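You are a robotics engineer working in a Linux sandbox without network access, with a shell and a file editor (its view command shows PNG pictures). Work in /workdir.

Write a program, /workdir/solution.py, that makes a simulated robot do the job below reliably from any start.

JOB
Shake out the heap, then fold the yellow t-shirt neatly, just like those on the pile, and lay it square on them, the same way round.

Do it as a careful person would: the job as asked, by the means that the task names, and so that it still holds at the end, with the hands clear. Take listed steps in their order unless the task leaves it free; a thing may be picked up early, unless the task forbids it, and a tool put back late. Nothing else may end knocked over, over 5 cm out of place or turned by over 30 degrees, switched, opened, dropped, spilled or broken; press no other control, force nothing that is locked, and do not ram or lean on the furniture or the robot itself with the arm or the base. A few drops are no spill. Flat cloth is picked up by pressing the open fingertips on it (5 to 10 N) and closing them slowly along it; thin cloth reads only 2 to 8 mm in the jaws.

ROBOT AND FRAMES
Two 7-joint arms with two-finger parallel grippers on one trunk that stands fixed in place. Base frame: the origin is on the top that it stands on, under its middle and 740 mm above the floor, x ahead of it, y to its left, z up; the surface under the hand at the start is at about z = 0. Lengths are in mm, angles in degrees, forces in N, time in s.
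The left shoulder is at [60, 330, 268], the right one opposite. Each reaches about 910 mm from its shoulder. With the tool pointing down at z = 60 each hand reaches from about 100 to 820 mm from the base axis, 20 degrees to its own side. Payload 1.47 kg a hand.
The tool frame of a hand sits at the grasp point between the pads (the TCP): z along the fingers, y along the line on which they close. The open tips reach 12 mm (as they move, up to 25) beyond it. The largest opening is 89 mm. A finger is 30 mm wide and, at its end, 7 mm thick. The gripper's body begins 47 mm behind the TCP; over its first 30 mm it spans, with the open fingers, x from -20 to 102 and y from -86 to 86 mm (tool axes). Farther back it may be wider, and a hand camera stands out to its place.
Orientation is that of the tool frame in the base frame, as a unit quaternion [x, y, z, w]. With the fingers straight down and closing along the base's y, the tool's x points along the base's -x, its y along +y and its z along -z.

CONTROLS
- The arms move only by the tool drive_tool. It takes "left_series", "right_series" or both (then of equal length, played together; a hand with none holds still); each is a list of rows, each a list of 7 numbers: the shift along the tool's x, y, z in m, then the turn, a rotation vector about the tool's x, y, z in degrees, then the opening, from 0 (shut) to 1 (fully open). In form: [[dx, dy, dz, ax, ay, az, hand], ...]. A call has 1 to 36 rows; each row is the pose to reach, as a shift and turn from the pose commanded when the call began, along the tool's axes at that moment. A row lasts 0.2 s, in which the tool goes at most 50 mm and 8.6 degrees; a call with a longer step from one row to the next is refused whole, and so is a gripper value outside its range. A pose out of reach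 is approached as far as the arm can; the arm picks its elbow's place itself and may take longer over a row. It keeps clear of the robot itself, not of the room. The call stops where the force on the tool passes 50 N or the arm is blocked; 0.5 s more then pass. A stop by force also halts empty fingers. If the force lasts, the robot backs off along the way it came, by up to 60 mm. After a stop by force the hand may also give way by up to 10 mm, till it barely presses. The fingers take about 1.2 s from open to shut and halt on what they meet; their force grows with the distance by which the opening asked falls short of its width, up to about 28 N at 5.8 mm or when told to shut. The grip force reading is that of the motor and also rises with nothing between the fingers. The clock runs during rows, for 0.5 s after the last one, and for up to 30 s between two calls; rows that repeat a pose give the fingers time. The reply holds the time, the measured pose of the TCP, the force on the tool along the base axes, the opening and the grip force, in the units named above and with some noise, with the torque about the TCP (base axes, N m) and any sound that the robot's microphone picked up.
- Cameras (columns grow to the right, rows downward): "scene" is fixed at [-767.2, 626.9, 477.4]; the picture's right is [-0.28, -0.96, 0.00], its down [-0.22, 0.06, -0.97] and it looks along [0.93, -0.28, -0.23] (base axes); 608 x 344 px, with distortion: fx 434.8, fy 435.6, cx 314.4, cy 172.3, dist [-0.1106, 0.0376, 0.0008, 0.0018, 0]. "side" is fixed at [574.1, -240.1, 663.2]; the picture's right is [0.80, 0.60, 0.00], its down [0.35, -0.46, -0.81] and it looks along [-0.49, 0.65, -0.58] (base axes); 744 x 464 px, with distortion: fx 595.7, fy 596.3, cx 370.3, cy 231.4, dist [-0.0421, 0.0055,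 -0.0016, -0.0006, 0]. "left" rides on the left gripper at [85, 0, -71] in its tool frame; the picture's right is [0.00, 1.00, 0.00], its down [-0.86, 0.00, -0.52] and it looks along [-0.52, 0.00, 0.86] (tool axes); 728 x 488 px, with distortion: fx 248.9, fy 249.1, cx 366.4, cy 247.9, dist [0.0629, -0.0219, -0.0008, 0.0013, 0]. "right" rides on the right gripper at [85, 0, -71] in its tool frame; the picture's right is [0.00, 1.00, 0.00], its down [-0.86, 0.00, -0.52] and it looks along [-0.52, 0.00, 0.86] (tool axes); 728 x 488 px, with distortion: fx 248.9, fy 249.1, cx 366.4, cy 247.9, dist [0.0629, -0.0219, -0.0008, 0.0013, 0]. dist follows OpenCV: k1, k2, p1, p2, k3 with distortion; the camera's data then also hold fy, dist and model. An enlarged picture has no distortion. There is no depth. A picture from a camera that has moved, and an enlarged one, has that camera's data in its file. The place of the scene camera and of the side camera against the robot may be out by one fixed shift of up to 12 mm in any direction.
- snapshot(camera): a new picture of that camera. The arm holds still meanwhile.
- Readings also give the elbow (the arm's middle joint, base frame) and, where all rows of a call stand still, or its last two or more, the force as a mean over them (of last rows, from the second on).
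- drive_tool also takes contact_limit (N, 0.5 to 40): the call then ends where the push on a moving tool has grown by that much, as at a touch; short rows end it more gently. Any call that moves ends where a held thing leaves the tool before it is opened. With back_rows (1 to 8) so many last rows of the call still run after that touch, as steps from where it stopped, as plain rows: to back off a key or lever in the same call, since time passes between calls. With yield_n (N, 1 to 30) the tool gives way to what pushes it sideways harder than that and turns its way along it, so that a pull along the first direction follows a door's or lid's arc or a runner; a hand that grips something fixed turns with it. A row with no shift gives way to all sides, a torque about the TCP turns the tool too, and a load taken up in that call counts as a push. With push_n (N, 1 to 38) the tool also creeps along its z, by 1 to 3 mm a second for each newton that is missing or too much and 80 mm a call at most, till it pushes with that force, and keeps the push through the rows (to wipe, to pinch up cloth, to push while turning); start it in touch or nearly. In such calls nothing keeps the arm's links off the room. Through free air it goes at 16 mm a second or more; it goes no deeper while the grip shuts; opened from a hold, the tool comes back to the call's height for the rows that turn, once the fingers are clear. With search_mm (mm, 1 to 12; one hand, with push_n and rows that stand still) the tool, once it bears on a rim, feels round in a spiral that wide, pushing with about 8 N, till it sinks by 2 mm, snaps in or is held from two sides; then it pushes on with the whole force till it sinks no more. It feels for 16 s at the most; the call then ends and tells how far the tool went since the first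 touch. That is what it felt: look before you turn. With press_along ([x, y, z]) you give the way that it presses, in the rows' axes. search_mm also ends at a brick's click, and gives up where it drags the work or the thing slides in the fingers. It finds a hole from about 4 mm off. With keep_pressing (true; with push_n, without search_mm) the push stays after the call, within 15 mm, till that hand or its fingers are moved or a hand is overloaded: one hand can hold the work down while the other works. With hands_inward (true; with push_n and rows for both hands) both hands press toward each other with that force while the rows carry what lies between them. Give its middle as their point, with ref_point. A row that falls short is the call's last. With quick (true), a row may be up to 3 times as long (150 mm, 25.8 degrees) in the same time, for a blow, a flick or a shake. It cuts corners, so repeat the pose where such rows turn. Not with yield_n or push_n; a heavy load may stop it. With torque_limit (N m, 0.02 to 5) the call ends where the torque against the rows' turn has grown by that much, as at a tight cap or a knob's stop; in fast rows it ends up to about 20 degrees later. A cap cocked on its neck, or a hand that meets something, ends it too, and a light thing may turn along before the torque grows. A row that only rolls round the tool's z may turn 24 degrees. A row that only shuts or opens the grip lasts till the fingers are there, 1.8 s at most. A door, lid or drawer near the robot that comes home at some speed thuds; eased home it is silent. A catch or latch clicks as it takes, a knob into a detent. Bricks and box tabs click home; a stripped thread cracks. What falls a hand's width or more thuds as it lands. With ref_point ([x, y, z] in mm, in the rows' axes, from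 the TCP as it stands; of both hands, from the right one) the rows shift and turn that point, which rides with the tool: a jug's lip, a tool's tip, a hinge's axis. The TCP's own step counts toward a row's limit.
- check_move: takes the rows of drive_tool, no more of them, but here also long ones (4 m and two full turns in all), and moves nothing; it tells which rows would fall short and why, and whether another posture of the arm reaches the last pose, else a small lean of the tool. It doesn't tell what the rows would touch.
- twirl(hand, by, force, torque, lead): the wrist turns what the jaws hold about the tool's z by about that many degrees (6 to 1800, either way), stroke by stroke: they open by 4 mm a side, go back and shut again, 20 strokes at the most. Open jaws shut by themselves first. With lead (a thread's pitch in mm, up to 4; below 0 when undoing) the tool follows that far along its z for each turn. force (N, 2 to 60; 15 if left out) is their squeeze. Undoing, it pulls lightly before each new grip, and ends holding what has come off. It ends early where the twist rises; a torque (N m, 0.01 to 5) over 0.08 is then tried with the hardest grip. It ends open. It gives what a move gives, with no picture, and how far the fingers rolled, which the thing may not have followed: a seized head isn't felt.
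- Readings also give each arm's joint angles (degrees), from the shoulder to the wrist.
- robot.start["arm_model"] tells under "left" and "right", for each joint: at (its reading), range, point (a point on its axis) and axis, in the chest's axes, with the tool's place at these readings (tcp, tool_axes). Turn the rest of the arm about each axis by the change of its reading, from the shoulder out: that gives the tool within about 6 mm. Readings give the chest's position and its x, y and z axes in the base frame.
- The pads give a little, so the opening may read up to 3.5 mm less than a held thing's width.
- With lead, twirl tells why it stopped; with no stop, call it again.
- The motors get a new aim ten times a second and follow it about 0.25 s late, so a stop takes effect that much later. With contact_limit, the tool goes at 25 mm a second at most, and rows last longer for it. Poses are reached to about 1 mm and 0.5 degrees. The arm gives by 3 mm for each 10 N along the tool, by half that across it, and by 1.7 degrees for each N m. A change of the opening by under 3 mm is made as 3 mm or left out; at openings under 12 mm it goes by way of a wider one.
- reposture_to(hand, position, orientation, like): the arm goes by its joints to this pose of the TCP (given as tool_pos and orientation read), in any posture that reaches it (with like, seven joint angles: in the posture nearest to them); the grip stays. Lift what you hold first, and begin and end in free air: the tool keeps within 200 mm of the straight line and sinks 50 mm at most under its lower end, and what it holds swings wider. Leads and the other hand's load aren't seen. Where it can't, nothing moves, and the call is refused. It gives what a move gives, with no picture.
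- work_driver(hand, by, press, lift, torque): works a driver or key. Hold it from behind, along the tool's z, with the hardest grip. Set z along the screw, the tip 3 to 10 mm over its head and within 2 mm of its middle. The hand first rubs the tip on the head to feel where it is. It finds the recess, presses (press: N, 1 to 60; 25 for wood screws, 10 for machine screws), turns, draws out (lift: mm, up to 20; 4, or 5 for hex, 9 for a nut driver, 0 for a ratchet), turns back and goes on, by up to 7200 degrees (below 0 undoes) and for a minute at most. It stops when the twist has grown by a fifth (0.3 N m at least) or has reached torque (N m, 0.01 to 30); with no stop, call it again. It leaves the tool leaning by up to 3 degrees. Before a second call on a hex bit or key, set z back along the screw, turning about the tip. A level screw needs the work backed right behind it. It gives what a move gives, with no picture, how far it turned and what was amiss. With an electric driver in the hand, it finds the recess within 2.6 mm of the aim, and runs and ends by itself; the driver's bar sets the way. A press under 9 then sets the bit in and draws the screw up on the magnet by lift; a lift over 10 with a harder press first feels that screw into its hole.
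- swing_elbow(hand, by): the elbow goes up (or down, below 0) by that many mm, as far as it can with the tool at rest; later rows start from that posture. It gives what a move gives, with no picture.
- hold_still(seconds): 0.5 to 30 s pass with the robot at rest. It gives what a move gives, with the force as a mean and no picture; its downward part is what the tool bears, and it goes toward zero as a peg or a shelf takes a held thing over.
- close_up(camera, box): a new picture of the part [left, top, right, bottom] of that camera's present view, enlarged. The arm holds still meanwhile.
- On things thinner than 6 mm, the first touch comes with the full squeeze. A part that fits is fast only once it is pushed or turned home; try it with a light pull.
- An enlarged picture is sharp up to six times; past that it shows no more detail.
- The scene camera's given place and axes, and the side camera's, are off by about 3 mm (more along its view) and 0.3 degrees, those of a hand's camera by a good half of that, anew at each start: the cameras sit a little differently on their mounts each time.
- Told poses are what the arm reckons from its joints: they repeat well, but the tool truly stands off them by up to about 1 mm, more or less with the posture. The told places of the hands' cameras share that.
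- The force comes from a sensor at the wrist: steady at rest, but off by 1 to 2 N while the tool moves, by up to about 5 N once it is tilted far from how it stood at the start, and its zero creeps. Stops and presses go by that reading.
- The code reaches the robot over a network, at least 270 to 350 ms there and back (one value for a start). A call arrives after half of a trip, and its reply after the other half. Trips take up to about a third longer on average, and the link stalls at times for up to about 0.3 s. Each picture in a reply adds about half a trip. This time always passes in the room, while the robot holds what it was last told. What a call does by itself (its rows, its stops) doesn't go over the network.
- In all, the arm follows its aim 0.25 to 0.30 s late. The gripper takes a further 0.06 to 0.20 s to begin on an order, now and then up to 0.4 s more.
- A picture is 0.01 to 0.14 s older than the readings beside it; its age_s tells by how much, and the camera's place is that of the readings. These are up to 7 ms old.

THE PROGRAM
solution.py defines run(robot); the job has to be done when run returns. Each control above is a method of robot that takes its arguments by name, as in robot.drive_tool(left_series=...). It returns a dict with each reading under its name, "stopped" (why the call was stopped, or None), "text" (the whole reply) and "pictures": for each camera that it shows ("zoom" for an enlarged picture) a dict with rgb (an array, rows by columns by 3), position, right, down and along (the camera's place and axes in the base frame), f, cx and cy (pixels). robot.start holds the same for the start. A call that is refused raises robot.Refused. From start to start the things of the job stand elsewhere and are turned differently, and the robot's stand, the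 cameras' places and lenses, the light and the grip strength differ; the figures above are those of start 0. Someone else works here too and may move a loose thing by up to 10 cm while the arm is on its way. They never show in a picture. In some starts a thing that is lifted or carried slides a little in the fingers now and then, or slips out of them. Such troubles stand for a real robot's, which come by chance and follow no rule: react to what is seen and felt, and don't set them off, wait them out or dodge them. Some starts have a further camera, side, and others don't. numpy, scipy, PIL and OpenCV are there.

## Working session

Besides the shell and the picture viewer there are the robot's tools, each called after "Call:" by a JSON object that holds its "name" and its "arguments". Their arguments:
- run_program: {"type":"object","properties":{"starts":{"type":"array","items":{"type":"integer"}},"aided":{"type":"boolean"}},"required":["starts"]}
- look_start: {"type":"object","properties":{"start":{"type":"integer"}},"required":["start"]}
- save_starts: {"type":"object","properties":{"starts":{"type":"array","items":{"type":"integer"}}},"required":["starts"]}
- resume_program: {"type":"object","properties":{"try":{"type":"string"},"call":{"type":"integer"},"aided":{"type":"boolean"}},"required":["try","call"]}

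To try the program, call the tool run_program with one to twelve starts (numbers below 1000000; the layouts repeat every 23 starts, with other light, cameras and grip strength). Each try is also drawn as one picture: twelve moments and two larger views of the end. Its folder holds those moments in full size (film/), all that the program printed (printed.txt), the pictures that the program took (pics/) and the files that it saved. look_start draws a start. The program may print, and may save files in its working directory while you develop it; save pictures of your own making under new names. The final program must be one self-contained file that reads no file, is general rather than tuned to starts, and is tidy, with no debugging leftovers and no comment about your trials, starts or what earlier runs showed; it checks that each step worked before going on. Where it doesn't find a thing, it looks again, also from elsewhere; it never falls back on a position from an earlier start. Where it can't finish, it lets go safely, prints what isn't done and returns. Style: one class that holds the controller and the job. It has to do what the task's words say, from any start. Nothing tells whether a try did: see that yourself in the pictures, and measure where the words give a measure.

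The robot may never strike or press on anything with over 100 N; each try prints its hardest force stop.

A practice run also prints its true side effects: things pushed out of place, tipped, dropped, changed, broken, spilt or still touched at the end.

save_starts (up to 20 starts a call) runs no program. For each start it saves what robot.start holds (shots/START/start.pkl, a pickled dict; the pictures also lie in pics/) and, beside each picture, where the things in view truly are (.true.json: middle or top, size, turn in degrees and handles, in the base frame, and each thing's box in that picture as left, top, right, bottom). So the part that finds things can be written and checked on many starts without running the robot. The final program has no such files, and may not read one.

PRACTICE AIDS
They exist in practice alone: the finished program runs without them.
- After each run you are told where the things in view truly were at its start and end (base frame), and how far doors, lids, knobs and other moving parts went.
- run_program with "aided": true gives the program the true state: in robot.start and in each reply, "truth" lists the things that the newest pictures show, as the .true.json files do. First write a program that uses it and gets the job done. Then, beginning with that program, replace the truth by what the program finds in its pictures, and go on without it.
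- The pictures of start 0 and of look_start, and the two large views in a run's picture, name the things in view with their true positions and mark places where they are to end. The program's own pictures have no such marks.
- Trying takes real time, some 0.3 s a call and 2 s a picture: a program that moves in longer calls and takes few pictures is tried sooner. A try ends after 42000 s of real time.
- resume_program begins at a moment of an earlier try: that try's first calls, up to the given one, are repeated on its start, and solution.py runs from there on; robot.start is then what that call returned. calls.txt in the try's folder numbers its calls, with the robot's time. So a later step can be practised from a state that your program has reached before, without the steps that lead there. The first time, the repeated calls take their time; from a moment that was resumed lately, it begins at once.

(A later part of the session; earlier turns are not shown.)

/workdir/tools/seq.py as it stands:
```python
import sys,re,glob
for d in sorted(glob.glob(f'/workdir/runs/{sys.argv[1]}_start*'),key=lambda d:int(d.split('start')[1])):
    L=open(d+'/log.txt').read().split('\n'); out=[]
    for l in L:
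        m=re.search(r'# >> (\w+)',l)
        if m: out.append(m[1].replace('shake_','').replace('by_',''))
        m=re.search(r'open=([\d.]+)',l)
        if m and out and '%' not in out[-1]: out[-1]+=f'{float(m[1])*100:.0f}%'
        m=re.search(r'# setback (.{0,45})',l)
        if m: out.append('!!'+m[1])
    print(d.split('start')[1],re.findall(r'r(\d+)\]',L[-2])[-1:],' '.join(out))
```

```bash
cd /workdir; sed -n 700,1020p src/core.py
```

```text
            raise self.Setback("the pile's outline is not clear")
        self.pile, self.pile_print = (frame, half, height), mark

    def follow_pile(self, picture, least):
        """Move the pile's box with its print if that has moved by more than the least."""
        frame, half, height = self.pile
        mark = self.print_near(picture, height, self.pile_print, 125)
        if mark is None or length(mark[:2] - self.pile_print[:2]) < least:
            return
        centre = to_base(mark, to_frame(self.pile_print, frame[:2]))
        frame = np.append(centre, frame[2] + wrap(mark[2] - self.pile_print[2]))
        self.pile, self.pile_print = (frame, half, height), mark
        self.site = self.choose_site()

    def choose_site(self):
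        """The frame, from collar to hem, in which the spread shirt and the hands have the most room."""
        half = HEM_WIDTH / 2
        cloth = [(u, side * (half - (SHIRT_LENGTH - u) / 20))
                 for u in np.linspace(40, SHIRT_LENGTH, 14) for side in np.linspace(-1, 1, 7)]
        cloth += [(u, side * 195) for u in (70, 110, 150) for side in (-1, 1)]
        # Where the hands will hang the shirt, lift its collar, and take its sleeve and its hem.
        hands = (-15, 134), (-38, 70), (75, 150), (387, -142)
        elbow_room = np.clip(780 - self.table_end[1], 110, 200)
        origins = np.array(list(itertools.product(range(180, 271, 5), range(-50, 351, 5))))
        best = -np.inf, None
        for angle in range(-10, 36, 2):
            frame = np.array([0, 0, angle])
            points = origins[:, None] + to_base(frame, cloth)
            low = np.concatenate([points, np.zeros_like(points[..., :1])], axis=-1)
            gaps = np.min([box_gap((place, size, 1e3), low) + 20 * (height < 20)
                           for place, size, height in self.obstacles + [self.pile]], axis=0)
            gap = np.minimum(gaps, (self.table_end - (35, 60) - points).min(axis=-1)).min(axis=1)
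            hanger, collar, sleeve, hem = origins + to_base(frame, hands)[:, None]
            score = np.minimum(gap, 10) + np.minimum(gap, 30) / 4 - abs(angle - 9) / 2
            score -= np.maximum(116 - length(hanger - SHOULDER[LEFT][:2]), 0) / 2
            score -= np.maximum(elbow_room - length(collar - SHOULDER[LEFT][:2]), 0) / 2
            score -= np.maximum(length(sleeve - SHOULDER[RIGHT][:2]) - 700, 0) / 8
            score -= np.maximum(hem[:, 0] + 100 - self.table_end[0], 0) / 5
            score -= np.abs(origins[:, 0] - 215) / 20
            if score.max() > best[0]:
                best = score.max(), np.append(origins[score.argmax()], angle)
        return best[1].astype(float)

    def survey(self):
        """Find the walls, what stands on the table, the pile and a site to work on."""
        self.park(RIGHT)
        tip, rotation = self.pose(LEFT)
        if tip[1] > 300 and rotation.apply([1, 0, 0])[0] < 0:
            self.glide([{LEFT: (np.array([400.0, 260, 370]), tool_rotation((0, 0), 135), FULL_OPENING)}])
        for x, y in ((520, 250), (550, 320), (480, 180)):
            try:
                view = self.top_view(self.photograph(x, y, box=(40, 0, 690, 290)), 0)
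                self.table_end = self.find_table_end(view)
                self.obstacles = self.find_obstacles(view)
                self.measure_pile()
                self.site = self.choose_site()
                return
            except self.Setback as setback:
                failure = setback
        raise failure

    def find_shirt(self, picture, height):
        """Take the largest patch of cloth beside the pile as the shirt; False if there is none."""
        frame, half, top = self.pile
        corners = to_base(frame, (half + 6) * [(1, 1), (1, -1), (-1, -1), (-1, 1)])
        eye = np.array(picture["position"])
        hidden = np.concatenate([eye[:2] + (corners - eye[:2]) * (eye[2] - height) / (eye[2] - z)
                                 for z in (0, top)])
        view = self.top_view(picture, height)
        cloth = self.cloth_mask(view) & ~self.paint(cv2.convexHull(hidden.astype(np.float32))[:, 0])
        patches = self.blobs(cloth, 9000, neck=5)
        if patches:
            self.outline, self.shirt = self.trace(patches[0]), self.paint(patches[0])
            red, green, _ = np.moveaxis(view, -1, 0)
            self.shade = np.log(red + green + 0.01)
            self.shirt_print = (self.shirt & (red < 0.95 * green)).sum() > 300
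            self.prints = self.find_prints(view * self.shirt[..., None])
        return bool(patches)

    def look(self, height=4.0):
        """Update the shirt's mask, outline and print from above the site."""
        x, y = self.table_end[0] - 235, to_base(self.site, (260, 0))[1]
        for place in ((x, y), (x - 100, y), (x, y - 200), (x, self.table_end[1] - 170)):
            picture = self.photograph(*place)
            self.follow_pile(picture, least=12)
            if self.find_shirt(picture, height):
                middle = (self.outline[:, 1].min() + self.outline[:, 1].max()) / 2
                if abs(middle - place[1]) > 85:
                    picture = self.photograph(place[0], min(middle, self.table_end[1] - 170))
                    self.find_shirt(picture, height)
                return picture
        raise self.Setback("the shirt was not found")

    def find_stitching(self):
        """For each point of the outline, how dark a thin line runs a hem's depth inside it."""
        along = np.roll(self.outline, -10, axis=0) - np.roll(self.outline, 10, axis=0)
        along /= length(along)[:, None]
        axes = np.stack([along, along[:, ::-1] * (-1, 1)], axis=1)
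        steps, depths = np.meshgrid(np.arange(-12, 13, 2), np.arange(7, 25))
        darkness = []
        for slant in np.linspace(-0.16, 0.16, 5):
            patch = np.einsum("dsi,nij->ndsj", np.dstack([steps, depths + slant * steps]), axes)
            shade = self.sample(self.shade, self.outline[:, None, None] + patch)
            outer, line, inner = shade[:, :-8], shade[:, 4:-4], shade[:, 8:]
            darkness.append(np.quantile((outer + inner) / 2 - line, 0.25, axis=2)
                            - np.abs((outer - inner).mean(axis=2)) / 2)
        return np.max(darkness, axis=(0, 2))

    def find_corners(self, stitching):
        """The outline's tips, each with its chance of being a bare corner of hem or sleeve."""
        count = len(self.outline)
        ahead, behind = (np.roll(self.outline, step, axis=0) - self.outline for step in (-22, 22))
        turn = np.degrees(np.angle(-(ahead @ (1, 1j)) / (behind @ (1, 1j))))
        peaks = find_peaks(np.tile(turn, 3), height=42, distance=25)[0] - count
        detail = cv2.GaussianBlur(self.shade, (0, 0), 1) - cv2.GaussianBlur(self.shade, (0, 0), 2.5)
        corners = []
        for index in peaks[(peaks >= 0) & (peaks < count)]:
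            point = self.outline[index]
            edges = [(index + way * np.arange(6, 36)) % count for way in (1, -1)]
            hemmed, plain = sorted(edges, key=lambda edge: -stitching[edge[10:20]].max())
            ways = np.array([self.outline[edge[-1]] - point for edge in (hemmed, plain)])
            ways /= length(ways)[:, None]
            bent = sum(np.sqrt(np.linalg.eigvalsh(np.cov(self.outline[edge].T))[0] + 1e-9)
                       for edge in edges)
            field = np.array(list(itertools.product(range(8, 44, 2), range(20, 48, 2))))
            rough = self.sample(detail, point + field @ ways).std()
            chance = (np.interp(stitching[hemmed[10:20]].max(), (0.02, 0.07, 0.17, 0.25), (0, 1, 1, 0.3))
                      * np.interp(np.degrees(np.arccos(ways[0] @ ways[1])), (45, 78, 108, 150), (0, 1, 1, 0))
                      * np.interp(bent, (0.8, 3), (1, 0.2)) * np.interp(rough, (0.015, 0.04), (1, 0.3)))
            grip = np.append(point + 24 * heading(bearing(ways.sum(axis=0))), 0)
            corners.append(SimpleNamespace(index=index, point=point, grip=grip, chance=chance, held=False))
        corners = [corner for corner in corners
                   if all(length(corner.grip[:2] - point) > 12 for point in self.missed)]
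        for point, chance in self.last_held:
            near = [corner for corner in corners if length(corner.grip[:2] - point) < 60]
            for corner in near:
                corner.held = True
            if near:
                corner = max(near, key=lambda corner: corner.chance + turn[corner.index] / 180)
                corner.chance = max(corner.chance, chance)
        return corners

    def hem_odds(self, stitching, first, second):
        """Log odds that the outline from one corner on to another is the hem; whether it is face up."""
        count = len(self.outline)
        run = (first.index + np.arange((second.index - first.index) % count)) % count
        span = length(second.point - first.point)
        if not 215 < span < 350 or len(run) > 1.3 * span:
            return -np.inf, False
        frame = np.append((first.point + second.point) / 2, bearing(second.point - first.point) + 90)
        points = to_frame(frame, self.outline)
        odds = (8 * (stitching[run] > 0.04).mean() - np.abs(points[run, 0]).max() / 6.5
                - abs(span - HEM_WIDTH) / 45 - 3)
        for corner, way in ((first, -1), (second, 1)):
            u, v = points[(corner.index + way * np.arange(10, 200)) % count].T
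            odds += 3 * (np.abs(span / 2 + way * v - u / 20) < 8 + u / 5).mean()
        face_up = False
        for mark in self.prints:
            along = heading(mark[2] - frame[2])[0]
            in_place = length(to_frame(frame, mark[:2]) - (HEM_TO_PRINT, 0)) < 60
            odds += 2.5 * (along > 0.9 and in_place) - 3 * (abs(along) < 0.7)
            face_up = along > 0.7
        return odds, face_up

    def measure_flat(self):
        """Frame (collar to hem), length and flaw of the shirt as spread on the site; 1 is a fault."""
        points = to_frame(self.site, self.outline)
        stations = points[:, 0].max() - np.arange(40, 191, 10)
        sides = np.array([self.edge(points, stations, side) for side in (1, -1)])
        axis = np.polyfit(stations, sides.mean(axis=0), 1)
        hull = cv2.convexHull(points.astype(np.float32))[:, 0]
        collar = min(zip(hull, np.roll(hull, 1, axis=0)),
                     key=lambda ends: length(np.mean(ends, axis=0) - (points[:, 0].min(), axis[1]))
                     - min(length(ends[0] - ends[1]), 100))
        neck = np.mean(collar, axis=0)
        waist = np.array([stations[4], np.polyval(axis, stations[4])])
        frame = np.append(to_base(self.site, neck), self.site[2] + bearing(waist - neck))
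        points = to_frame(frame, self.outline)
        size = np.median(self.edge(points[:, ::-1], range(-120, 121, 20), 1))
        shoulders = np.array([self.edge(points[:, ::-1], side * np.arange(60, 116, 5), -1)
                              for side in (1, -1)])
        sleeves = points[points[:, 0] < 200, 1]
        detail = cv2.GaussianBlur(self.shade, (0, 0), 2) - cv2.GaussianBlur(self.shade, (0, 0), 7)
        back = to_base(frame, list(itertools.product(range(70, 360, 3), range(-85, 86, 3))))
        flaws = dict(
            size=abs(size - SHIRT_LENGTH) / 25,
            hem=abs(HEM_WIDTH - 5 - (sides[0] - sides[1])[:3].mean()) / 25,
            sides=max(np.abs(side - np.polyval(np.polyfit(stations, side, 1), stations)).max()
                      for side in sides) / 11,
            neck=abs(neck[1] - np.polyval(axis, neck[0])) / 28,
            collar=abs(length(collar[0] - collar[1]) - 102) / 35,
            skew=np.abs(shoulders[0] - shoulders[1]).mean() / 15,
            slope=(shoulders.max() - 25) / 22,
            sleeves=(206 - min(sleeves.max(initial=0), -sleeves.min(initial=0))) / 30,
            creases=min(np.quantile(np.abs(self.sample(detail, back)), 0.985) / 0.065, 1.4))
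        self.note("flat", frame=frame, length=size, **flaws)
        return frame, size, max(flaws.values())

    def note(self, what, **values):
        pass

    # ---------------------------------------------------------------- shaking out

    def pair_effort(self, pair):
        """How hard it is for both hands together to take a pair {hand: corner}."""
        if abs(ridge_heading(pair[LEFT].point, pair[RIGHT].point) - 80) > 105:
            return np.inf
        grips = self.ridge_grips(pair)
        poses = self.plan(grips, level=True)
        return max(self.choose_lean(hand, grips[hand], poses[OTHER[hand]], True)[1] for hand in HANDS)

    def choose_hem(self, stitching, corners, least):
        """The hem's corners {hand: corner} if they show, and whether the shirt will land on its face."""
        rated = [(*self.hem_odds(stitching, *ends), ends) for ends in itertools.permutations(corners, 2)]
        odds, face_up, ends = max(rated, key=lambda rating: rating[0], default=(-np.inf, False, None))
        self.note("hem odds", odds=max(odds, -9), up=face_up)
        if odds < least:
            return None
        ends = ends if face_up else ends[::-1]
        pairs = dict(zip(HANDS, ends)), dict(zip(HANDS, ends[::-1]))
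        return next(((pair, pair is pairs[0]) for pair in pairs if self.pair_effort(pair) < 110), None)

    def choose_pair(self, corners):
        """The two corners {hand: corner} best to hang the shirt from, if any."""
        held = [corner for corner in corners if corner.held]
        if len(self.last_held) == 1 and held:
            lowest = max(corners, key=lambda corner: length(corner.point - held[0].point))
            if length(lowest.point - held[0].point) > SHIRT_LENGTH:
                lowest.chance = max(lowest.chance, 0.35)
        best = 0.0, None
        for left, right in itertools.permutations(corners, 2):
            span = length(left.point - right.point)
            worse, better = sorted((left.chance, right.chance))
            if span < 200 or worse < 0.3 or left.held and right.held:
                continue
            pair = {LEFT: left, RIGHT: right}
            effort = self.pair_effort(pair)
            score = worse + better / 3 - (span > 400) / 4 - (effort / 90)**2
            if score > best[0] and effort < 100:
                best = score, pair
        return best[1]

    def choose_corner(self, corners):
        """A corner in easy reach that hung free the last time, if there is one."""
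        def worth(corner):
            effort = self.choose_lean(LEFT, self.single_grip(corner.grip), level=True)[1]
            away = min((length(corner.point - point) for point, _ in self.last_held), default=0)
            return corner.chance - corner.held + away / 1000 - (effort / 90)**2

        best = max(corners, key=worth, default=None)
        return best if best and worth(best) > -0.3 else None

    def shoulder_pair(self, frame):
        points = to_frame(frame, self.outline)[:, ::-1]
        grips = {hand: spot(frame, self.edge(points, [115 * side], -1)[0] + 22, 112 * side, 0)
                 for hand, side in SIDE.items()}
        return {hand: SimpleNamespace(point=grip[:2], grip=grip, chance=0.0) for hand, grip in grips.items()}

    def ridge_grips(self, pair, turns=RIDGE_TURNS):
        cameras = ridge_heading(pair[LEFT].point, pair[RIGHT].point) + np.array(turns)
        return self.choose_grips({hand: (pair[hand].grip, cameras) for hand in HANDS})

    def pinch_pair(self, pair, way, turns=RIDGE_TURNS):
        """Pinch two corners; return the cameras' headings for when the ridge has turned that way."""
        grips = self.ridge_grips(pair, turns)
        self.pinch(grips, opening=36)
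        turn = way - ridge_heading(pair[LEFT].point, pair[RIGHT].point)
        return {hand: min(grips[hand][2] + turn, self.site[2] + 90) for hand in HANDS}

    def single_grip(self, point):
        return self.choose_grips({LEFT: (point, (0, 30, -30, 60, -60, 90, -90))})[LEFT]

    def heap_middle(self):
        depths = cv2.distanceTransform(self.shirt.astype(np.uint8), cv2.DIST_L2, 5)[self.shirt]
        points = np.c_[self.pixels(self.shirt), 0 * depths]
        room = [box_gap(box, points) for box in self.obstacles + [self.pile]]
        room += [*(self.table_end - points[:, :2]).T]
        room += [4 * length(points[:, :2] - point) for point in self.missed]
        return points[(depths + np.minimum(np.min(room, axis=0), 90)).argmax()]

    def shake_heap(self, point):
        """Lift the shirt at a point, shake it and draw it out."""
        self.pinch({LEFT: self.single_grip(point)}, opening=50, heaped=True)
        self.move(self.lifted(300), {LEFT: (spot(self.site, 390, 25, 500), (0, 0), 0)})
        self.shake()
        self.move({LEFT: (spot(self.site, 400, 25, 400),)}, {LEFT: (spot(self.site, 10, -60, 30),)})
        self.last_held = [(self.tip(LEFT)[:2], 0.0)]
        self.release()

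    def shake_by_corner(self, corner):
        """Hang the shirt from one corner, shake it and draw it out at full length."""
        self.pinch({LEFT: self.single_grip(corner.grip)})
        self.move(self.lifted(200), {LEFT: (spot(self.site, -10, -150, 560), (0, 0), 0)})
        self.shake()
        self.move({LEFT: (spot(self.site, -30, -160, 510),)}, {LEFT: (spot(self.site, 90, -50, 410),)},
                  {LEFT: (spot(self.site, 415, 55, 20),)})
        self.last_held = [(self.tip(LEFT)[:2], max(0.85 * corner.chance, 0.32))]
        self.release({LEFT: heading(self.site[2])})

    def shake_by_pair(self, pair, most=440):
        """Hang the shirt from two corners, shake it and lay it down toward the robot."""
        cameras = self.pinch_pair(pair, self.site[2] + 90)
        span = min(length(self.tip(LEFT) - self.tip(RIGHT)), 400)

        def across(u, z, shift=0):
            sides = {LEFT: min(shift + span / 2, 155 + u / 4), RIGHT: shift - span / 2}
            return {hand: (spot(self.site, u, v, z), (0, 0), cameras[hand]) for hand, v in sides.items()}

        self.move(*self.hoist(across(320, 460, 20)))
        span = self.stretch(most)
        self.shake()
        self.move(across(410, 450, 30), across(405, 410, 30), across(280, 285, 20),
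                  across(np.interp(span, (240, 400), (20, 95)), 25), pace=40)
        trust = 0.85 if span > 230 else 0.3
        self.last_held = [(self.tip(hand)[:2], trust * pair[hand].chance) for hand in HANDS]
        self.release({hand: -heading(self.site[2]) for hand in HANDS})

    def shake_by_hem(self, pair):
        """Hang the shirt from the hem's corners, shake it and lay it flat on the site, collar first."""
        cameras = self.pinch_pair(pair, self.site[2] + 90)
        span = length(pair[LEFT].grip - pair[RIGHT].grip) - 4
```

```bash
cd /workdir; sed -n 1020,1320p src/core.py
```

```text
        span = length(pair[LEFT].grip - pair[RIGHT].grip) - 4

        def across(u, z, lean=0):
            return {hand: (spot(self.site, u, SIDE[hand] * span / 2, z),
                           lean * heading(self.site[2]), cameras[hand]) for hand in HANDS}

        self.move(*self.hoist(across(190, 310)), across(100, 485, -10))
        if span < HEM_WIDTH - 56:
            span = self.stretch(HEM_WIDTH - 42)
        self.shake()
        self.move(across(-15, 425, -20), across(20, 370, -15), across(350, 62), pace=35)
        self.move(across(393, 10, 10), pace=20)
        self.last_held = [(self.tip(hand)[:2], 0.7 * max(pair[hand].chance, 0.5)) for hand in HANDS]
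        self.release({hand: heading(self.site[2]) for hand in HANDS})

    def swing_round(self, pair):
        """Hang the face-up shirt from the hem's corners, turn it and lay it crosswise on its face."""
        cameras = self.pinch_pair(pair, 180, turns=(-135, -90, -180, -110, -160))
        span = length(pair[LEFT].grip - pair[RIGHT].grip) - 4
        x, y = to_base(self.site, (310, -110)) - (span / 2, 0)

        def along(aside, z, lean=0):
            return self.within_reach({
                hand: (np.array([x + z / 8 - side * span / 2, y + aside, z]), (0, -lean),
                       min(cameras[hand], 70)) for hand, side in SIDE.items()}, 895)

        self.move(*self.hoist(along(70, 480)))
        self.shake()
        self.move(along(65, 400), along(250, 215), along(60, 65), pace=35)
        self.move(along(0, 10, 10), pace=20)
        self.last_held = [(self.tip(hand)[:2], 0.7 * max(pair[hand].chance, 0.5)) for hand in HANDS]
        self.release({hand: (0, -1) for hand in HANDS})

    def shake_once(self, frame, size, flaw, done):
        """Shake the shirt in the way that suits how it lies after the shakes done; name that way."""
        if not self.last_held:
            self.shake_heap(self.heap_middle())
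            return "heap"
        laid_out = flaw < (3 if done[-1] == "hem" else 1.2)
        stitching = self.find_stitching()
        corners = self.find_corners(stitching)
        self.note("corners", corners=corners, hem="", stitching=stitching)
        least_odds = 2 if laid_out or done[-1] == "hem" else -2 if done[-1] == "swing" else -0.7
        if hem := self.choose_hem(stitching, corners, least_odds):
            pair, lands_on_face = hem
            if not lands_on_face and done[-1] != "swing":
                self.swing_round(pair)
                return "swing"
            if not (done[-1] == "hem" and (laid_out or done[-2] == "hem")):
                self.shake_by_hem(pair)
                return "hem"
        if laid_out:
            self.shake_by_pair(self.shoulder_pair(frame), most=0)
            return "shoulders"
        if pair := self.choose_pair(corners):
            self.shake_by_pair(pair)
        elif corner := self.choose_corner(corners):
            self.shake_by_corner(corner)
        else:
            self.shake_heap(self.heap_middle())
        return "corners"

    def spread(self):
        """Shake the shirt out until it lies flat on its face; return its frame and length."""
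        done = [None, None]
        while len(done) < 42 and time.monotonic() < self.deadline:
            self.look()
            frame, size, flaw = self.measure_flat()
            leeway = (1 + 0.15 * done.count("shoulders")) * (1 if done[-1] == "hem" else 0.55)
            if flaw < leeway and not self.shirt_print:
                return frame, size
            try:
                done.append(self.shake_once(frame, size, flaw, done))
            except self.Setback as setback:
                done.append(None)
                self.recover(setback)
        raise self.Setback("the shirt would not lie flat")

    # ---------------------------------------------------------------- folding

    def fold_side(self, frame, size, side, half):
        """Peel one side with its sleeve over, low, so that the fold rolls in to half a width."""
        points = to_frame(frame, self.outline) * (1, side)
        outward = side * heading(frame[2] + 90)
        wall_gap = self.table_end[0] - to_base(frame, (size - 28, side * 140))[0]
        hem = size - 28 - np.clip(90 - wall_gap, 0, 22)
        grips = self.choose_grips({
            hand: (spot(frame, u, side * (self.edge(points, [u], 1)[0] - 15), 0), frame[2] + np.array(turns))
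            for hand, u, turns in ((LEFT, hem, [0, 30]), (RIGHT, 92, [0, 15]))})
        self.pinch(grips, opening=36, slide={hand: -14 * outward for hand in HANDS})
        holds = {hand: to_frame(frame, self.tip(hand)[:2]) * (1, side) for hand in HANDS}
        # The bend takes up cloth, and fingers set askew hold it further in.
        folds = {hand: half + bend + askew * (self.aim[hand][1] - frame[2])
                 for hand, bend, askew in ((LEFT, 1, 0.1), (RIGHT, -2, 0.3))}

        def peeled(part, z, lean):
            return {hand: (spot(frame, u, side * (v - 2 * part * (v - folds[hand])), z), lean * outward)
                    for hand, (u, v) in holds.items()}

        self.move(peeled(0.04, 26, 10), peeled(0.2, 42, 30), peeled(0.45, 48, 45), peeled(0.7, 45, 50),
                  peeled(0.92, 34, 50), peeled(1, 18, 45), pace=20)
        self.release({hand: -outward for hand in HANDS})

    def check_side(self, frame, size, side, half):
        self.look()
        edge = side * self.edge(to_frame(frame, self.outline), np.linspace(60, size - 25, 14), side)
        self.note("edges", side=side, edge=edge)
        if np.abs(edge - half).max() > 22:
            raise self.Setback("a side did not fold in straight")

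    def measure_strip(self, frame):
        """Frame (collar to hem) and length of the shirt with its sides turned in."""
        points = to_frame(frame, self.outline)
        low, high = points[:, 0].min(), points[:, 0].max()
        stations = np.linspace(low + 50, high - 25, 12)
        left, right = (self.edge(points, stations, side) for side in (1, -1))
        self.note("strip", low=low, high=high, left=left, right=right)
        slope, offset = np.polyfit(stations, (left + right) / 2, 1)
        origin = to_base(frame, (low, offset + slope * low))
        return np.append(origin, frame[2] + bearing((1, slope))), high - low

    def fold_in_half(self, frame, top):
        """Lift the collar end with both flaps and lay it over the hem, so that the top layer is that long."""
        points = to_frame(frame, self.outline)
        ahead = heading(frame[2])
        inward = {hand: -side * heading(frame[2] + 90) for hand, side in SIDE.items()}
        wishes = {}
        for hand, side in SIDE.items():
            u, v = points[(side * points[:, 1] - 0.9 * points[:, 0]).argmax()]
            wishes[hand] = (spot(frame, u + 9, side * max(side * v - 12, 66), 0),
                            frame[2] + side * np.array([70, 55]), 7 * inward[hand])
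        self.pinch(self.choose_grips(wishes), opening=46, slide={hand: 21 * ahead for hand in HANDS})
        holds = {hand: to_frame(frame, self.tip(hand)[:2]) for hand in HANDS}

        def across(collar, z, lean, way):
            return {hand: (spot(frame, collar + way * u, v, z), 7 * inward[hand] - lean * ahead)
                    for hand, (u, v) in holds.items()}

        self.move(across(-10, 60, 5, 1), across(-28, 140, 10, 1), across(-38, 200, 10, 1), pace=30)
        collar = 2 * top + 36 - HEM_DRAG
        self.move(across(collar - 160, 180, 20, -1), across(collar - 102, 148, 27, -1),
                  across(collar - 46, 94, 33, -1), across(collar - 14, 50, 40, -1), pace=30)
        self.move(across(collar - 5, 24, 42, -1), pace=12)
        self.release({hand: ahead for hand in HANDS})

    def fold(self, frame, size):
        """Turn both sides in, flatten the sleeves and fold the strip in half."""
        top, width = 2 * self.pile[1] + (10, -2)
        for side in (-1, 1):
            self.fold_side(frame, size, side, width / 2)
            self.check_side(frame, size, side, width / 2)
        strip, size = self.measure_strip(frame)
        self.pat(strip, [(u, v) for v, way in ((-55, 1), (0, -1), (55, 1)) for u in (165, 130, 95)[::way]]
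                 + [(size - 30, v) for v in (50, -50)])
        self.fold_in_half(strip, top)

    # ---------------------------------------------------------------- stacking

    def square_up(self, outline, way):
        """Frame and half sizes of a folded shirt by the run of its sides, and how far anything juts."""
        frame, half = self.rectangle(outline, way)
        for _ in range(3):
            points = to_frame(frame, outline)
            along, across = np.linspace(-0.75, 0.55, 12) * half[0], np.linspace(-0.6, 0.6, 9) * half[1]
            left, right = (self.edge(points, along, side) for side in (1, -1))
            near = self.edge(points[:, ::-1], across, -1)
            tilt = (np.polyfit(along, left + right, 1)[0] - np.polyfit(across, near, 1)[0]) / 3
            low = np.array([np.median(near), np.median(right)])
            high = np.array([points[:, 0].max(), np.median(left)])
            frame = np.append(to_base(frame, (low + high) / 2), frame[2] + bearing((1, tilt)))
            half = (high - low) / 2
        return frame, half, (np.abs(to_frame(frame, outline)) - half).max()

    def measure_package(self, leeway):
        """Frame (fold to collar) and half sizes of the folded shirt, and its print in that frame."""
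        picture = self.look(height=12)
        mark = self.print_near(picture, 22, self.outline.mean(axis=0), 80)
        if mark is None:
            raise self.Setback("the folded shirt does not show its print")
        frame, half, jut = self.square_up(self.outline, mark[2])
        mark = np.append(to_frame(frame, mark[:2]), wrap(mark[2] - frame[2]))
        misfit = 2 * (half - self.pile[1]) - (7, 2)
        flaws = dict(length=abs(misfit[0]) / 20, width=abs(misfit[1]) / 20, jut=jut / 15,
                     fill=(1 - self.shirt.sum() / (4 * half.prod())) / 0.13,
                     middle=abs(mark[1]) / 18, turn=abs(mark[2]) / 11)
        self.note("package", frame=frame, size=2 * half, mark=mark, **flaws)
        if max(flaws.values()) > leeway:
            raise self.Setback("the shirt is not folded like those on the pile")
        return frame, half, mark

    def stack(self, frame, half):
        """Carry the folded shirt by its sides, near the fold, and lay it on the pile, collar first."""
        self.follow_pile(self.photograph_pile(self.pile[0]), least=4)
        pile, pile_half, height = self.pile
        column = to_frame(pile, SHOULDER[LEFT][:2])
        away = np.clip(column, -pile_half, pile_half) - column
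        shift = np.clip(COLUMN_ROOM - length(away), 0, 12) * heading(bearing(away))
        pile = np.append(to_base(pile, shift + (9, -1)), pile[2])
        station = 78 - half[0]
        points = to_frame(frame, self.outline)
        edges = {hand: abs(self.edge(points, [station], SIDE[hand])[0]) for hand in HANDS}
        inward = {hand: -SIDE[hand] * heading(frame[2] + 90) for hand in HANDS}
        grips = self.choose_grips({hand: (spot(frame, station, side * (edges[hand] - 4), 0),
                                          frame[2] - side * np.array([0, 20]), 15 * inward[hand])
                                   for hand, side in SIDE.items()})
        self.pinch(grips, opening=48, slide={hand: 20 * inward[hand] for hand in HANDS})
        holds = {hand: to_frame(frame, self.tip(hand)[:2]) for hand in HANDS}
        turns = {hand: self.aim[hand][1] - frame[2] for hand in HANDS}

        def over(place, ahead, z, slack=0):
            return self.within_reach({
                hand: (spot(place, u + ahead, v - SIDE[hand] * slack, z),
                       -15 * SIDE[hand] * heading(place[2] + 90), place[2] + turns[hand])
                for hand, (u, v) in holds.items()}, 919)

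        self.move(over(frame, 5, 70, 1), over(frame, 20, height + 150, 2), pace=25)
        self.on_pile = True
        self.move(over(pile, 75, height + 150, 2), pace=30)
        self.move(over(pile, 75, height + 115, 2), over(pile, 40, height + 75, 1),
                  over(pile, 0, height + 42), over(pile, -22, height + 26), pace=15)
        self.move(over(pile, 0, height + 20, -2), pace=10)
        self.release({hand: SIDE[hand] * heading(pile[2] + 90) for hand in HANDS}, opening=32)
        self.pat(pile, [(u, v) for v, way in ((-55, 1), (0, -1), (55, 1))
                        for u in (36, -4, -44, -94)[::way]], height)

    def check_stack(self, mark):
        """See that the shirt's print lies where it belongs and that nothing juts over the pile."""
        pile, half, height = self.pile
        picture = self.photograph_pile(pile)
        seen = self.print_near(picture, height + 28, pile, 80)
        blobs = self.blobs(self.cloth_mask(self.top_view(picture, height + 18)), 20000)
        if seen is None or not blobs:
            raise self.Setback("the shirt does not lie face up on the pile")
        points = to_frame(pile, blobs[0])
        jut = np.r_[points.max(axis=0) - half, -points.min(axis=0) - half] - 5
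        shift, turn = to_frame(pile, seen[:2]) - mark[:2], wrap(seen[2] - pile[2] - mark[2])
        self.note("placed", jut=jut, shift=shift, turn=turn)
        if jut.max() > 22 or length(shift) > 20 or abs(turn) > 10:
            raise self.Setback("the shirt does not lie square on the pile")

    # ---------------------------------------------------------------- the job

    def take_back(self):
        """Lift a shirt that went on the pile badly off it again."""
        pile, _, height = self.pile
        if not self.find_shirt(self.photograph(pile[0] + 60, pile[1] - 150), 4):
            self.shake_heap(spot(pile, 0, 0, height))
        self.on_pile = False

    def attempt(self, leeway):
        if self.on_pile:
            self.take_back()
        self.fold(*self.spread())
        frame, half, mark = self.measure_package(leeway)
        self.stack(frame, half)
        self.check_stack(mark)

    def run(self):
        try:
            self.survey()
            for leeway in np.linspace(1, 1.5, 6):
                try:
                    self.attempt(leeway)
                    print("The shirt lies folded on the pile.")
                    return
                except self.Setback as setback:
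                    self.recover(setback)
            print("Not done: the shirt does not lie neatly folded on the pile.")
        except self.Setback as setback:
            print(f"Not done, the shirt is not on the pile: {setback}.")


def run(robot):
    ShirtFolder(robot).run()
```

```bash
cd /workdir; cat src/dev.py; cat src/t4.py; cat mk.sh; ls tools; cat tools/replay.py; cat tools/chain.py
```

```text
# ------------------------------------------------------------------ development wrapper
import time, os, traceback, pickle
def fmt(v):
    if isinstance(v,(tuple,list)) and any(isinstance(a,np.ndarray) for a in v): return '('+' '.join(fmt(a) for a in v)+')'
    if isinstance(v,dict): return '{'+' '.join(f'{k[0] if k in HANDS else k}:{fmt(a)}' for k,a in v.items())+'}'
    try:
        a=np.array(v,float); return str(np.round(a).astype(int).tolist()).replace(' ','') if a.ndim else f'{float(a):.1f}'
    except Exception: return str(v)
class Dev(ShirtFolder):
    def __init__(s,robot):
        s.t0=time.time(); s.n=0; s.k=0; s.f=open('log.txt','w'); s.im=None; super().__init__(robot)
    def out(s,t): s.f.write(f"[{s.n} {s.state['time_s']:.0f}s r{time.time()-s.t0:.0f}] {t}\n"); s.f.flush()
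    def note(s,what,**v):
        if what=='corners':
            if s.im is not None:
                P=lambda p:tuple(np.round(np.asarray(p[:2])-MAP_CORNER).astype(int).tolist())
                for q in s.outline[v['stitching']>0.04]: cv2.circle(s.im,P(q),2,(255,0,255),-1)
                for c in v['corners']: cv2.circle(s.im,P(c.point),int(2+16*c.chance),(0,0,0) if c.held else (255,255,255),2)
                s.flush()
            return s.out('# corners '+' '.join(f"{fmt(c.point)}{c.chance:.2f}{'*'*c.held}" for c in v['corners'] if c.chance>.1)+f" hem={v['hem']}")
        s.out('# '+what+' '+' '.join(f'{k}={fmt(a)}' for k,a in v.items()))
    def call(s,control,**a):
        s.n+=1
        try: r=super().call(control,**a)
        except s.Setback as e: s.show(control+' !! '+str(e)); raise
        if control not in('close_up','snapshot'):
            extra=' '.join(k for k in a if k in('quick','push_n','contact_limit'))
            txt=' | '.join(l[:160] for l in r['text'].split('\n') if 'reach' in l[:150] or 'sound' in l[:30] or 'heard' in l[:60])
            s.show(control[:5]+' '+extra+' '+(r.get('stopped') or '')[:90]+txt)
        return r
    def show(s,t):
        st=s.state
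        s.out('  '+' '.join(f"{h[0]}{fmt(s.tip(h))}t{np.degrees(np.arccos(min(1,-s.pose(h)[1].apply([0,0,1])[2]))):.0f} F{length(st[h+'_contact_force']):.0f} w{s.width(h)}" for h in HANDS)+' '+' '.join(fmt(st[h+'_joint angles']) for h in HANDS)+' '+t)
    def truth(s):
        t=s.state.get('truth'); t=t.get('things',[]) if isinstance(t,dict) else t or []
        for x in t:
            if x['name']=='yellow t-shirt' and s.im is not None:
                for c,col in zip(x['own_corners']+[x['neck']],[(0,0,255)]*2+[(255,0,0)]*2+[(0,160,0)]): cv2.drawMarker(s.im,tuple(np.round(np.array(c[:2])-MAP_CORNER).astype(int).tolist()),col,1,10,2)
                s.flush()
            if x['name']=='yellow t-shirt': s.note('truth',own=x['own_corners'],neck=x['neck'],open=str(x['lies_open']),top=x['top_z'])
            if x['name'].startswith('folded') and x['centre'][2]>20: s.note('truepile',c=x['centre'],yaw=x['yaw']+90)
    def photograph(s,*a,**k):
        p=super().photograph(*a,**k); s.last=p; return p
    def draw(s,tag,height=4,outline=True):
        s.flush(); v=s.top_view(s.last,height); s.im=np.ascontiguousarray(np.clip(v*170,0,255).astype(np.uint8)[:,:,::-1]); s.k+=1; s.tag=f'v{s.k:02d}_{tag}'
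        P=lambda p:np.round(np.asarray(p)-MAP_CORNER).astype(np.int32)
        for fr,half,h in s.obstacles+([s.pile] if s.pile else []): cv2.polylines(s.im,[P(to_base(fr,half*[(1,1),(1,-1),(-1,-1),(-1,1)]))],True,(255,0,0),1)
        if s.site is not None: cv2.polylines(s.im,[P(to_base(s.site,[(0,55),(40,140),(415,157),(415,-157),(40,-140),(0,-55)]))],True,(255,255,0),1)
        s.flush()
    def flush(s):
        if s.im is None: return
        y=int(s.table_end[1]) if np.isfinite(s.table_end[1]) else 730
        if 'end' in s.tag: y+=70
        im=np.ascontiguousarray(s.im[max(y-780+400,0):y+350,100:730].transpose(1,0,2)[::-1,::-1]); cv2.imwrite(s.tag+'.jpg',im,[1,92])
    def look(s,*a,**k):
        p=super().look(*a,**k); s.draw('look',*a,**k); s.note('look '+s.tag,area=s.shirt.sum()/1000,print=s.shirt_print); s.truth()
        pickle.dump({k:v for k,v in p.items() if k!='balanced'}|{'pile':s.pile,'site':s.site,'obst':s.obstacles,'end':s.table_end,'pp':s.pile_print,'held':s.last_held},open(s.tag+'.pkl','wb')); return p
    def pinch(s,grips,*a,**k):
        s.note('pinch',g=grips)
        if s.im is not None:
            for h,g in grips.items():
                c=g[0][:2]-MAP_CORNER; d=heading(g[2]+90)*k.get('opening',40)/2
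                cv2.line(s.im,tuple(np.round(c-d).astype(int).tolist()),tuple(np.round(c+d).astype(int).tolist()),(0,200,0) if h==LEFT else (255,0,255),3)
            s.flush()
        return super().pinch(grips,*a,**k)
    def recover(s,e): s.note('setback '+str(e)); return super().recover(e)
    def survey(s):
        super().survey(); s.note('survey',end=s.table_end,pile=s.pile,mark=s.pile_print,site=s.site,obst=' '.join(fmt(o) for o in s.obstacles)); s.truth(); s.draw('pile',s.pile[2])
def _wrap(name):
    def f(s,*a,**k):
        s.note('>> '+name); return getattr(ShirtFolder,name)(s,*a,**k)
    setattr(Dev,name,f)
for _n in dir(ShirtFolder):
    if _n!='shake_once' and _n.startswith(('pat','back_off','take_back','shake_','swing','fold_','set_','stack','carry','mend')): _wrap(_n)
def variant(tag):
    for k in range(50):
        try: os.mkdir(f'/workdir/exp/claims/{tag}_{k}'); return k
        except FileExistsError: pass
def script(d): d.run()
def run(robot):
    d=Dev(robot)
    try: script(d)
    except Exception: d.out(traceback.format_exc()); print(traceback.format_exc().strip().split('\n')[-1][-80:])
    d.out('end')
def load(d,path):
    p=pickle.load(open('/workdir/runs/'+path+'_look.pkl','rb')); d.pile,d.site,d.obstacles,d.table_end,d.pile_print,d.last_held=p['pile'],p['site'],p['obst'],p['end'],p['pp'],p['held']
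def filming(d,cams=('left','scene'),split=True,size=170):
    """take pictures after every drive call (and every stop of a move)"""
    call,move=d.call,d.move; d.shots=0; d.film=True
    def shoot():
        d.shots+=1; c=(d.tip(RIGHT)+d.tip(LEFT))/2 if d.focus is None else d.focus; ims=[]
        for cam in cams:
            if cam in HANDS: p=call('close_up',camera=cam,box=[114,60,614,394])['pictures']['zoom']
            else:
                q=d.robot.start['pictures'].get(cam) if not hasattr(d,'cams') else d.cams.get(cam)
                if q is None: d.cams=getattr(d,'cams',{}); q=d.cams[cam]=call('snapshot',camera=cam)['pictures'][cam]
                r=np.array([q['right'],q['down'],q['along']])@(np.array(c)-q['position']); x,y=q['cx']+q['f']*r[0]/r[2],q['cy']+q['f']*r[1]/r[2]; h=q['f']*size/r[2]; H,W=q['rgb'].shape[:2]
                x=np.clip(x,1.5*h,W-1.5*h); y=np.clip(y,h,H-h)
                p=call('close_up',camera=cam,box=[int(max(x-1.5*h,0)),int(max(y-h,0)),int(min(x+1.5*h,W)),int(min(y+h,H))])['pictures']['zoom']
            ims.append(cv2.resize(p['rgb'][:,:,::-1],(390,260),interpolation=cv2.INTER_AREA))
        im=np.ascontiguousarray(np.vstack(ims)); cv2.putText(im,str(d.shots),(3,16),0,0.6,(0,0,255),2); cv2.imwrite(f'f{d.shots:02d}.jpg',im); d.note(f'shot {d.shots}')
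    def call2(control,**a):
        r=call(control,**a)
        if control=='drive_tool' and d.film and min(d.tip(h)[2] for h in HANDS)<getattr(d,"zfilm",400) and (d.held or d.washeld): shoot()
        d.washeld=3 if d.held else max(d.washeld-1,0)
        return r
    def move2(*stops,**k):
        if split and d.film and d.held:
            for s in stops: r=move(s,**k)
            return r
        return move(*stops,**k)
    d.call,d.move,d.washeld,d.focus=call2,move2,0,None
def side_view(d,c,name,size=170):
    d.park(RIGHT); d.shots=getattr(d,'shots',0)+1
    d.cams=getattr(d,'cams',{}); q=d.cams.get('scene')
    if q is None: q=d.cams['scene']=d.call('snapshot',camera='scene')['pictures']['scene']
    r=np.array([q['right'],q['down'],q['along']])@(np.array(c)-q['position']); x,y=q['cx']+q['f']*r[0]/r[2],q['cy']+q['f']*r[1]/r[2]; h=q['f']*size/r[2]/1.5; H,W=q['rgb'].shape[:2]
    x=np.clip(x,1.5*h,W-1.5*h); y=np.clip(y,h,H-h)
    p=d.call('close_up',camera='scene',box=[int(max(x-1.5*h,0)),int(max(y-h,0)),int(min(x+1.5*h,W)),int(min(y+h,H))])['pictures']['zoom']
    im=np.ascontiguousarray(cv2.resize(p['rgb'][:,:,::-1],(390,260),interpolation=cv2.INTER_AREA)); cv2.putText(im,name,(3,16),0,0.6,(0,0,255),2); cv2.imwrite(f'f{d.shots:02d}.jpg',im)
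CAP=12500
def script(d):
    once,package,check=d.shake_once,d.measure_package,d.check_stack
    def once2(*a):
        if time.time()-d.t0>CAP: raise KeyError('cap')
        return once(*a)
    def package2(*a):
        try: return package(*a)
        finally: side_view(d,[*d.outline.mean(0),20],'package')
    def check2(*a):
        try: return check(*a)
        finally: d.draw('end',d.pile[2]+18,False); d.truth(); side_view(d,[*d.pile[0][:2],40],'pile')
    d.shake_once,d.measure_package,d.check_stack=once2,package2,check2
    d.run()
#!/bin/sh
cd /workdir; cat src/core.py src/dev.py $1 > solution.py; python3 -c "import ast;ast.parse(open('solution.py').read())"
after.py
c2.py
chain.py
coll.py
corners.py
ed.py
elb.py
ends.py
f.py
fake.py
flat.py
foldrows.py
folds.py
geo.py
hemf.py
kin.py
layouts.py
looks.py
mont.py
mont2.py
off.py
pin.py
pol.py
replay.py
ridge.py
rows.py
s.sh
seq.py
sheet.py
story.py
top.py
v.py
import sys,re; sys.path.insert(0,'/workdir/tools')
from fake import *
def situation(path):
    """fake robot at a logged look"""
    n=int(re.search(r'start(\d+)',path)[1]); r=Fake(7); f=ShirtFolder(r); p=pickle.load(open(f'/workdir/runs/{path}_look.pkl','rb'))
    f.pile,f.site,f.obstacles,f.table_end,f.pile_print,f.last_held=p['pile'],p['site'],p['obst'],np.array([715,p['end'][1]]),p['pp'],p['held']
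    f.find_shirt(f.balance(p),4); f.follow_pile=lambda *a,**k:None; f.find_dragged_hem=lambda *a:283; rec=[]
    def photo(x,y,box=None):
        f.park(RIGHT); f.travel({LEFT:f.goal(LEFT,(x-62,y,380),(12,0),0)}); return p
    f.photograph=photo
    def hook(kind,like):
        f.state=r.st; S={h:f.spheres(h,*f.pose(h)) for h in HANDS}; row={'kind':kind}
        for h in HANDS:
            c,reach=S[h]; tip,rot=f.pose(h); z=rot.apply([0,0,1]); q=f.posture(h,tip,rot); g=f.room_gaps(c)[0]
            own=(length(c[0,FINGERS:HAND_PARTS,None]-c[0,None,-4:])-RADII[-4:]-RADII[FINGERS:HAND_PARTS,None]).min()
            row[h]=dict(tip=tip,lean=np.degrees(np.arccos(min(1,-z[2]))),to=bearing(z),room=g[:HAND_PARTS].min(),elbow=g[ELBOW],own=own,reach=reach[0],j2=q[1],j6=q[5],j7=abs(q[6]))
        d=length(S[LEFT][0][0][:,None]-S[RIGHT][0][0])-RADII-RADII[:,None]
        row['apart']=d.min(); row['hands']=d[:HAND_PARTS,:HAND_PARTS].min(); rec.append(row)
    r.hook=hook; photo(485,f.site[1]+40); rec.clear()
    return f,rec
def show(rec,step=1):
    for x in rec[::step]: print('  ',x['kind'],round(x['apart']),round(x['hands']),*(f"{fmt(x[h]['tip'])} {x[h]['lean']:.0f}>{x[h]['to']:.0f} rm{x[h]['room']:.0f} el{x[h]['elbow']:.0f} own{x[h]['own']:.0f} re{x[h]['reach']:.0f}" for h in HANDS))
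def brief(rec):
    if not rec: return ''
    push=[x for x in rec if x['kind']=='push']; m=lambda h,k:min(x[h][k] for x in rec)
    return f"apart{min(x['apart'] for x in rec):4.0f} hands{min(x['hands'] for x in rec):4.0f} elbow{m(LEFT,'elbow'):4.0f} j2{m(LEFT,'j2'):4.0f} "+' | '.join(f"room{m(h,'room'):4.0f} own{m(h,'own'):4.0f} re{m(h,'reach'):4.0f}-{max(x[h]['reach'] for x in rec):3.0f} lean{max(x[h]['lean'] for x in rec):3.0f} p{push[0][h]['lean'] if push else -1:3.0f}" for h in HANDS)
def strips():
    for d in sorted(glob.glob('/workdir/runs/04[25]_start*')):
        tag=None
        for l in open(d+'/log.txt'):
            m=re.search(r'# look (v\d+)',l)
            if m: tag=m[1]
            if '>> fold_in_half' in l: yield d.split('/')[-1]+'/'+tag
import sys; sys.path.insert(0,"/workdir/tools")
from replay import *
g=ShirtFolder.guard; ref=[]
def guard(s,rows):
    try: g(s,rows)
    except s.Setback as e: ref.append(str(e)+str([fmt(r[0]) for r in rows[-1].values()]))
ShirtFolder.guard=guard
what=sys.argv[1].split(',')
for s in strips():
    if len(sys.argv)>2 and not any(a in s for a in sys.argv[2].split(',')): continue
    d,v=s.split('/'); k=int(v[1:])
    for name in what:
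        j={'turn':k-2,'right':k-2,'left':k-2,'half':k,'stack':k+1}[name]
        if not glob.glob(f'/workdir/runs/{d}/v{j:02d}_look.pkl'): continue
        f,rec=situation(f'{d}/v{j:02d}'); ref.clear(); cams=[]
        pinch=f.pinch; f.pinch=lambda grips,**k:(cams.extend(g[2]-f.site[2] for g in grips.values()),pinch(grips,**k))
        if name=='half': f.fold_in_half(f.measure_strip(f.site)[0],229)
        elif name=='stack':
            f.pat=lambda *a:None; f.stack(*f.square_up(f.outline,f.site[2])[:2])
        elif name=='turn': f.turn_over(*f.measure_flat()[:2])
        else: f.fold_side(*f.measure_flat()[:2],-1 if name=='right' else 1,91)
        print(d[1:3],d[9:].rjust(2),int(f.table_end[1]),name,fmt(cams),brief(rec),*ref)
        if len(sys.argv)>3: show(rec)
```

```bash
cd /workdir; python3 tools/seq.py 048 | cut -c1-900; tail -30 runs/048_start130/log.txt | cut -c1-330
```

```text
116 ['6408'] heap30% corner40% corner40% hem70% pair80% hem90% fold_side70% fold_side50% pat fold_in_half30% stack pat30%
121 ['7917'] heap30% corner30% pair !!reposture_to was refused: it found no way the set_down30% corner40% pair50% pair70% pair50% pair50% hem90% fold_side70% fold_side50% pat fold_in_half30% stack pat30%
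123 ['12542'] heap30% corner40% pair50% pair70% pair60% swing_round50% hem80% pair80% hem90% fold_side70% fold_side50% pat fold_in_half30% stack !!no room for the right arm  set_down30% corner30% corner30% pair30% corner30% pair40% pair70% pair80%
126 ['4857'] heap30% corner30% corner30% pair60% swing_round !!the right hand cannot turn that far  set_down60% swing_round !!the right hand cannot turn that far  set_down60% swing_round !!the right hand cannot turn that far  set_down60% swing_round !!the right hand cannot turn that far  set_down60% swing_round !!the right hand cannot turn that far  set_down60% swing_round !!the right hand cannot turn that far  set_down60% swing_round !!the right hand cannot turn that far  set_down60% swing_round !!the right hand cannot turn that far  set_down60% swing_round !!the right hand cannot turn that far  set_down60% swing_round !!the right hand cannot turn that far  set_down60% swing_round !!the right hand cannot turn that far  set_down60% swing_round !!the right hand cannot turn that far  set_down60% swing_round !!the right hand cannot turn that far  set_down60% swing_round !!the right hand can
128 ['12638'] heap30% corner40% pair80% hem80% pair70% pair70% pair60% pair70% swing_round40% corner20% pair40% hem60% hem70% corner40% corner30% corner30% corner40% pair40% corner40%
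130 ['13211'] heap30% corner30% pair50% hem90% swing_round50% hem90% pair80% hem90% fold_side70% fold_side50% !!a side did not fold in straight  set_down50% corner40% pair40% pair70% pair60% pair80% hem80% pair80% hem90% fold_side70% fold_side50% pat fold_in_half30% stack !!stopped in row 5 (left hand): the arm was blo set_down take_back20%
131 ['7990'] heap30% corner30% pair50% hem80% swing_round40% hem80% pair80% hem80% fold_side60% fold_side50% pat fold_in_half20% stack pat30%
132 ['10700'] heap20% corner30% corner30% corner40% pair70% swing_round50% hem70% pair80% hem90% pair80% hem90% fold_side70% fold_side50% pat fold_in_half30% stack pat30%
133 ['6537'] heap30% corner30% pair80% hem80% pair80% hem90% fold_side70% fold_side50% pat fold_in_half30% stack pat30%
135 ['8146'] heap30% corner30% pair50% pair80% swing_round40% hem70% pair80% hem90% fold_side70% fold_side50% pat fold_in_half30% stack pat30%
136 ['8630'] heap30% corner40% pair50% pair70% pair60% swing_round40% hem80% pair90% hem90% fold_side70% fold_side50% pat fold_in_half30% stack pat30%
137 ['12726'] heap30% corner40% pair50% pair70% corner40% pair50% pair !!the cloth slipped from the right hand  set_down30% pair50% pair80% swing_round40% corner30% pair60% pair !!the cloth slipped from the right hand  set_down40% pair40% corner30% pair60% pair80% pair50%
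[382 972s r13205]   l[571,146,134]t0 F1 w22.4 r[350,-300,300]t0 F1 w88.8 [32,18,-13,106,5,57,31] [6,-36,0,134,0,83,6] drive  
[383 974s r13206]   l[528,146,189]t0 F1 w70.0 r[350,-300,300]t0 F1 w88.8 [34,7,-13,111,2,62,34] [6,-36,0,134,0,83,6] drive  
[383 974s r13206] # >> take_back 
[384 976s r13207]   l[324,217,380]t6 F1 w88.8 r[350,-300,300]t0 F1 w88.8 [21,-34,-2,118,5,96,20] [6,-36,0,134,0,83,6] repos  
[386 978s r13210]   l[421,103,380]t12 F1 w88.8 r[350,-300,300]t0 F1 w88.8 [31,-18,4,109,-6,79,36] [6,-37,0,134,0,83,6] repos  
[387 978s r13211] # look v25_look area=32.5 print=1.0
[387 978s r13211] # truth own=[[581,134,6],[491,74,1],[430,21,5],[544,75,26]] neck=[607,124,2] open=0.2 top=54.0
[387 978s r13211] # flat frame=[387,35,22] length=213.5 size=8.1 hem=8.6 sides=2.4 neck=0.4 collar=2.8 skew=29.1 slope=44.3 sleeves=4.5 creases=1.4
[387 978s r13211] Traceback (most recent call last):
  File "solution.py", line 1377, in run
    try: script(d)
         ~~~~~~^^^
  File "solution.py", line 1429, in script
    d.run()
    ~~~~~^^
  File "solution.py", line 1282, in run
    self.attempt(leeway)
    ~~~~~~~~~~~~^^^^^^^^
  File "solution.py", line 1272, in attempt
    self.fold(*self.spread())
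               ~~~~~~~~~~~^^
  File "solution.py", line 1092, in spread
    done.append(self.shake_once(frame, size, flaw, done))
                ~~~~~~~~~~~~~~~^^^^^^^^^^^^^^^^^^^^^^^^^
  File "solution.py", line 1420, in once2
    if time.time()-d.t0>CAP: raise KeyError('cap')
                             ^^^^^^^^^^^^^^^^^^^^^
KeyError: 'cap'

[387 978s r13211] end
```

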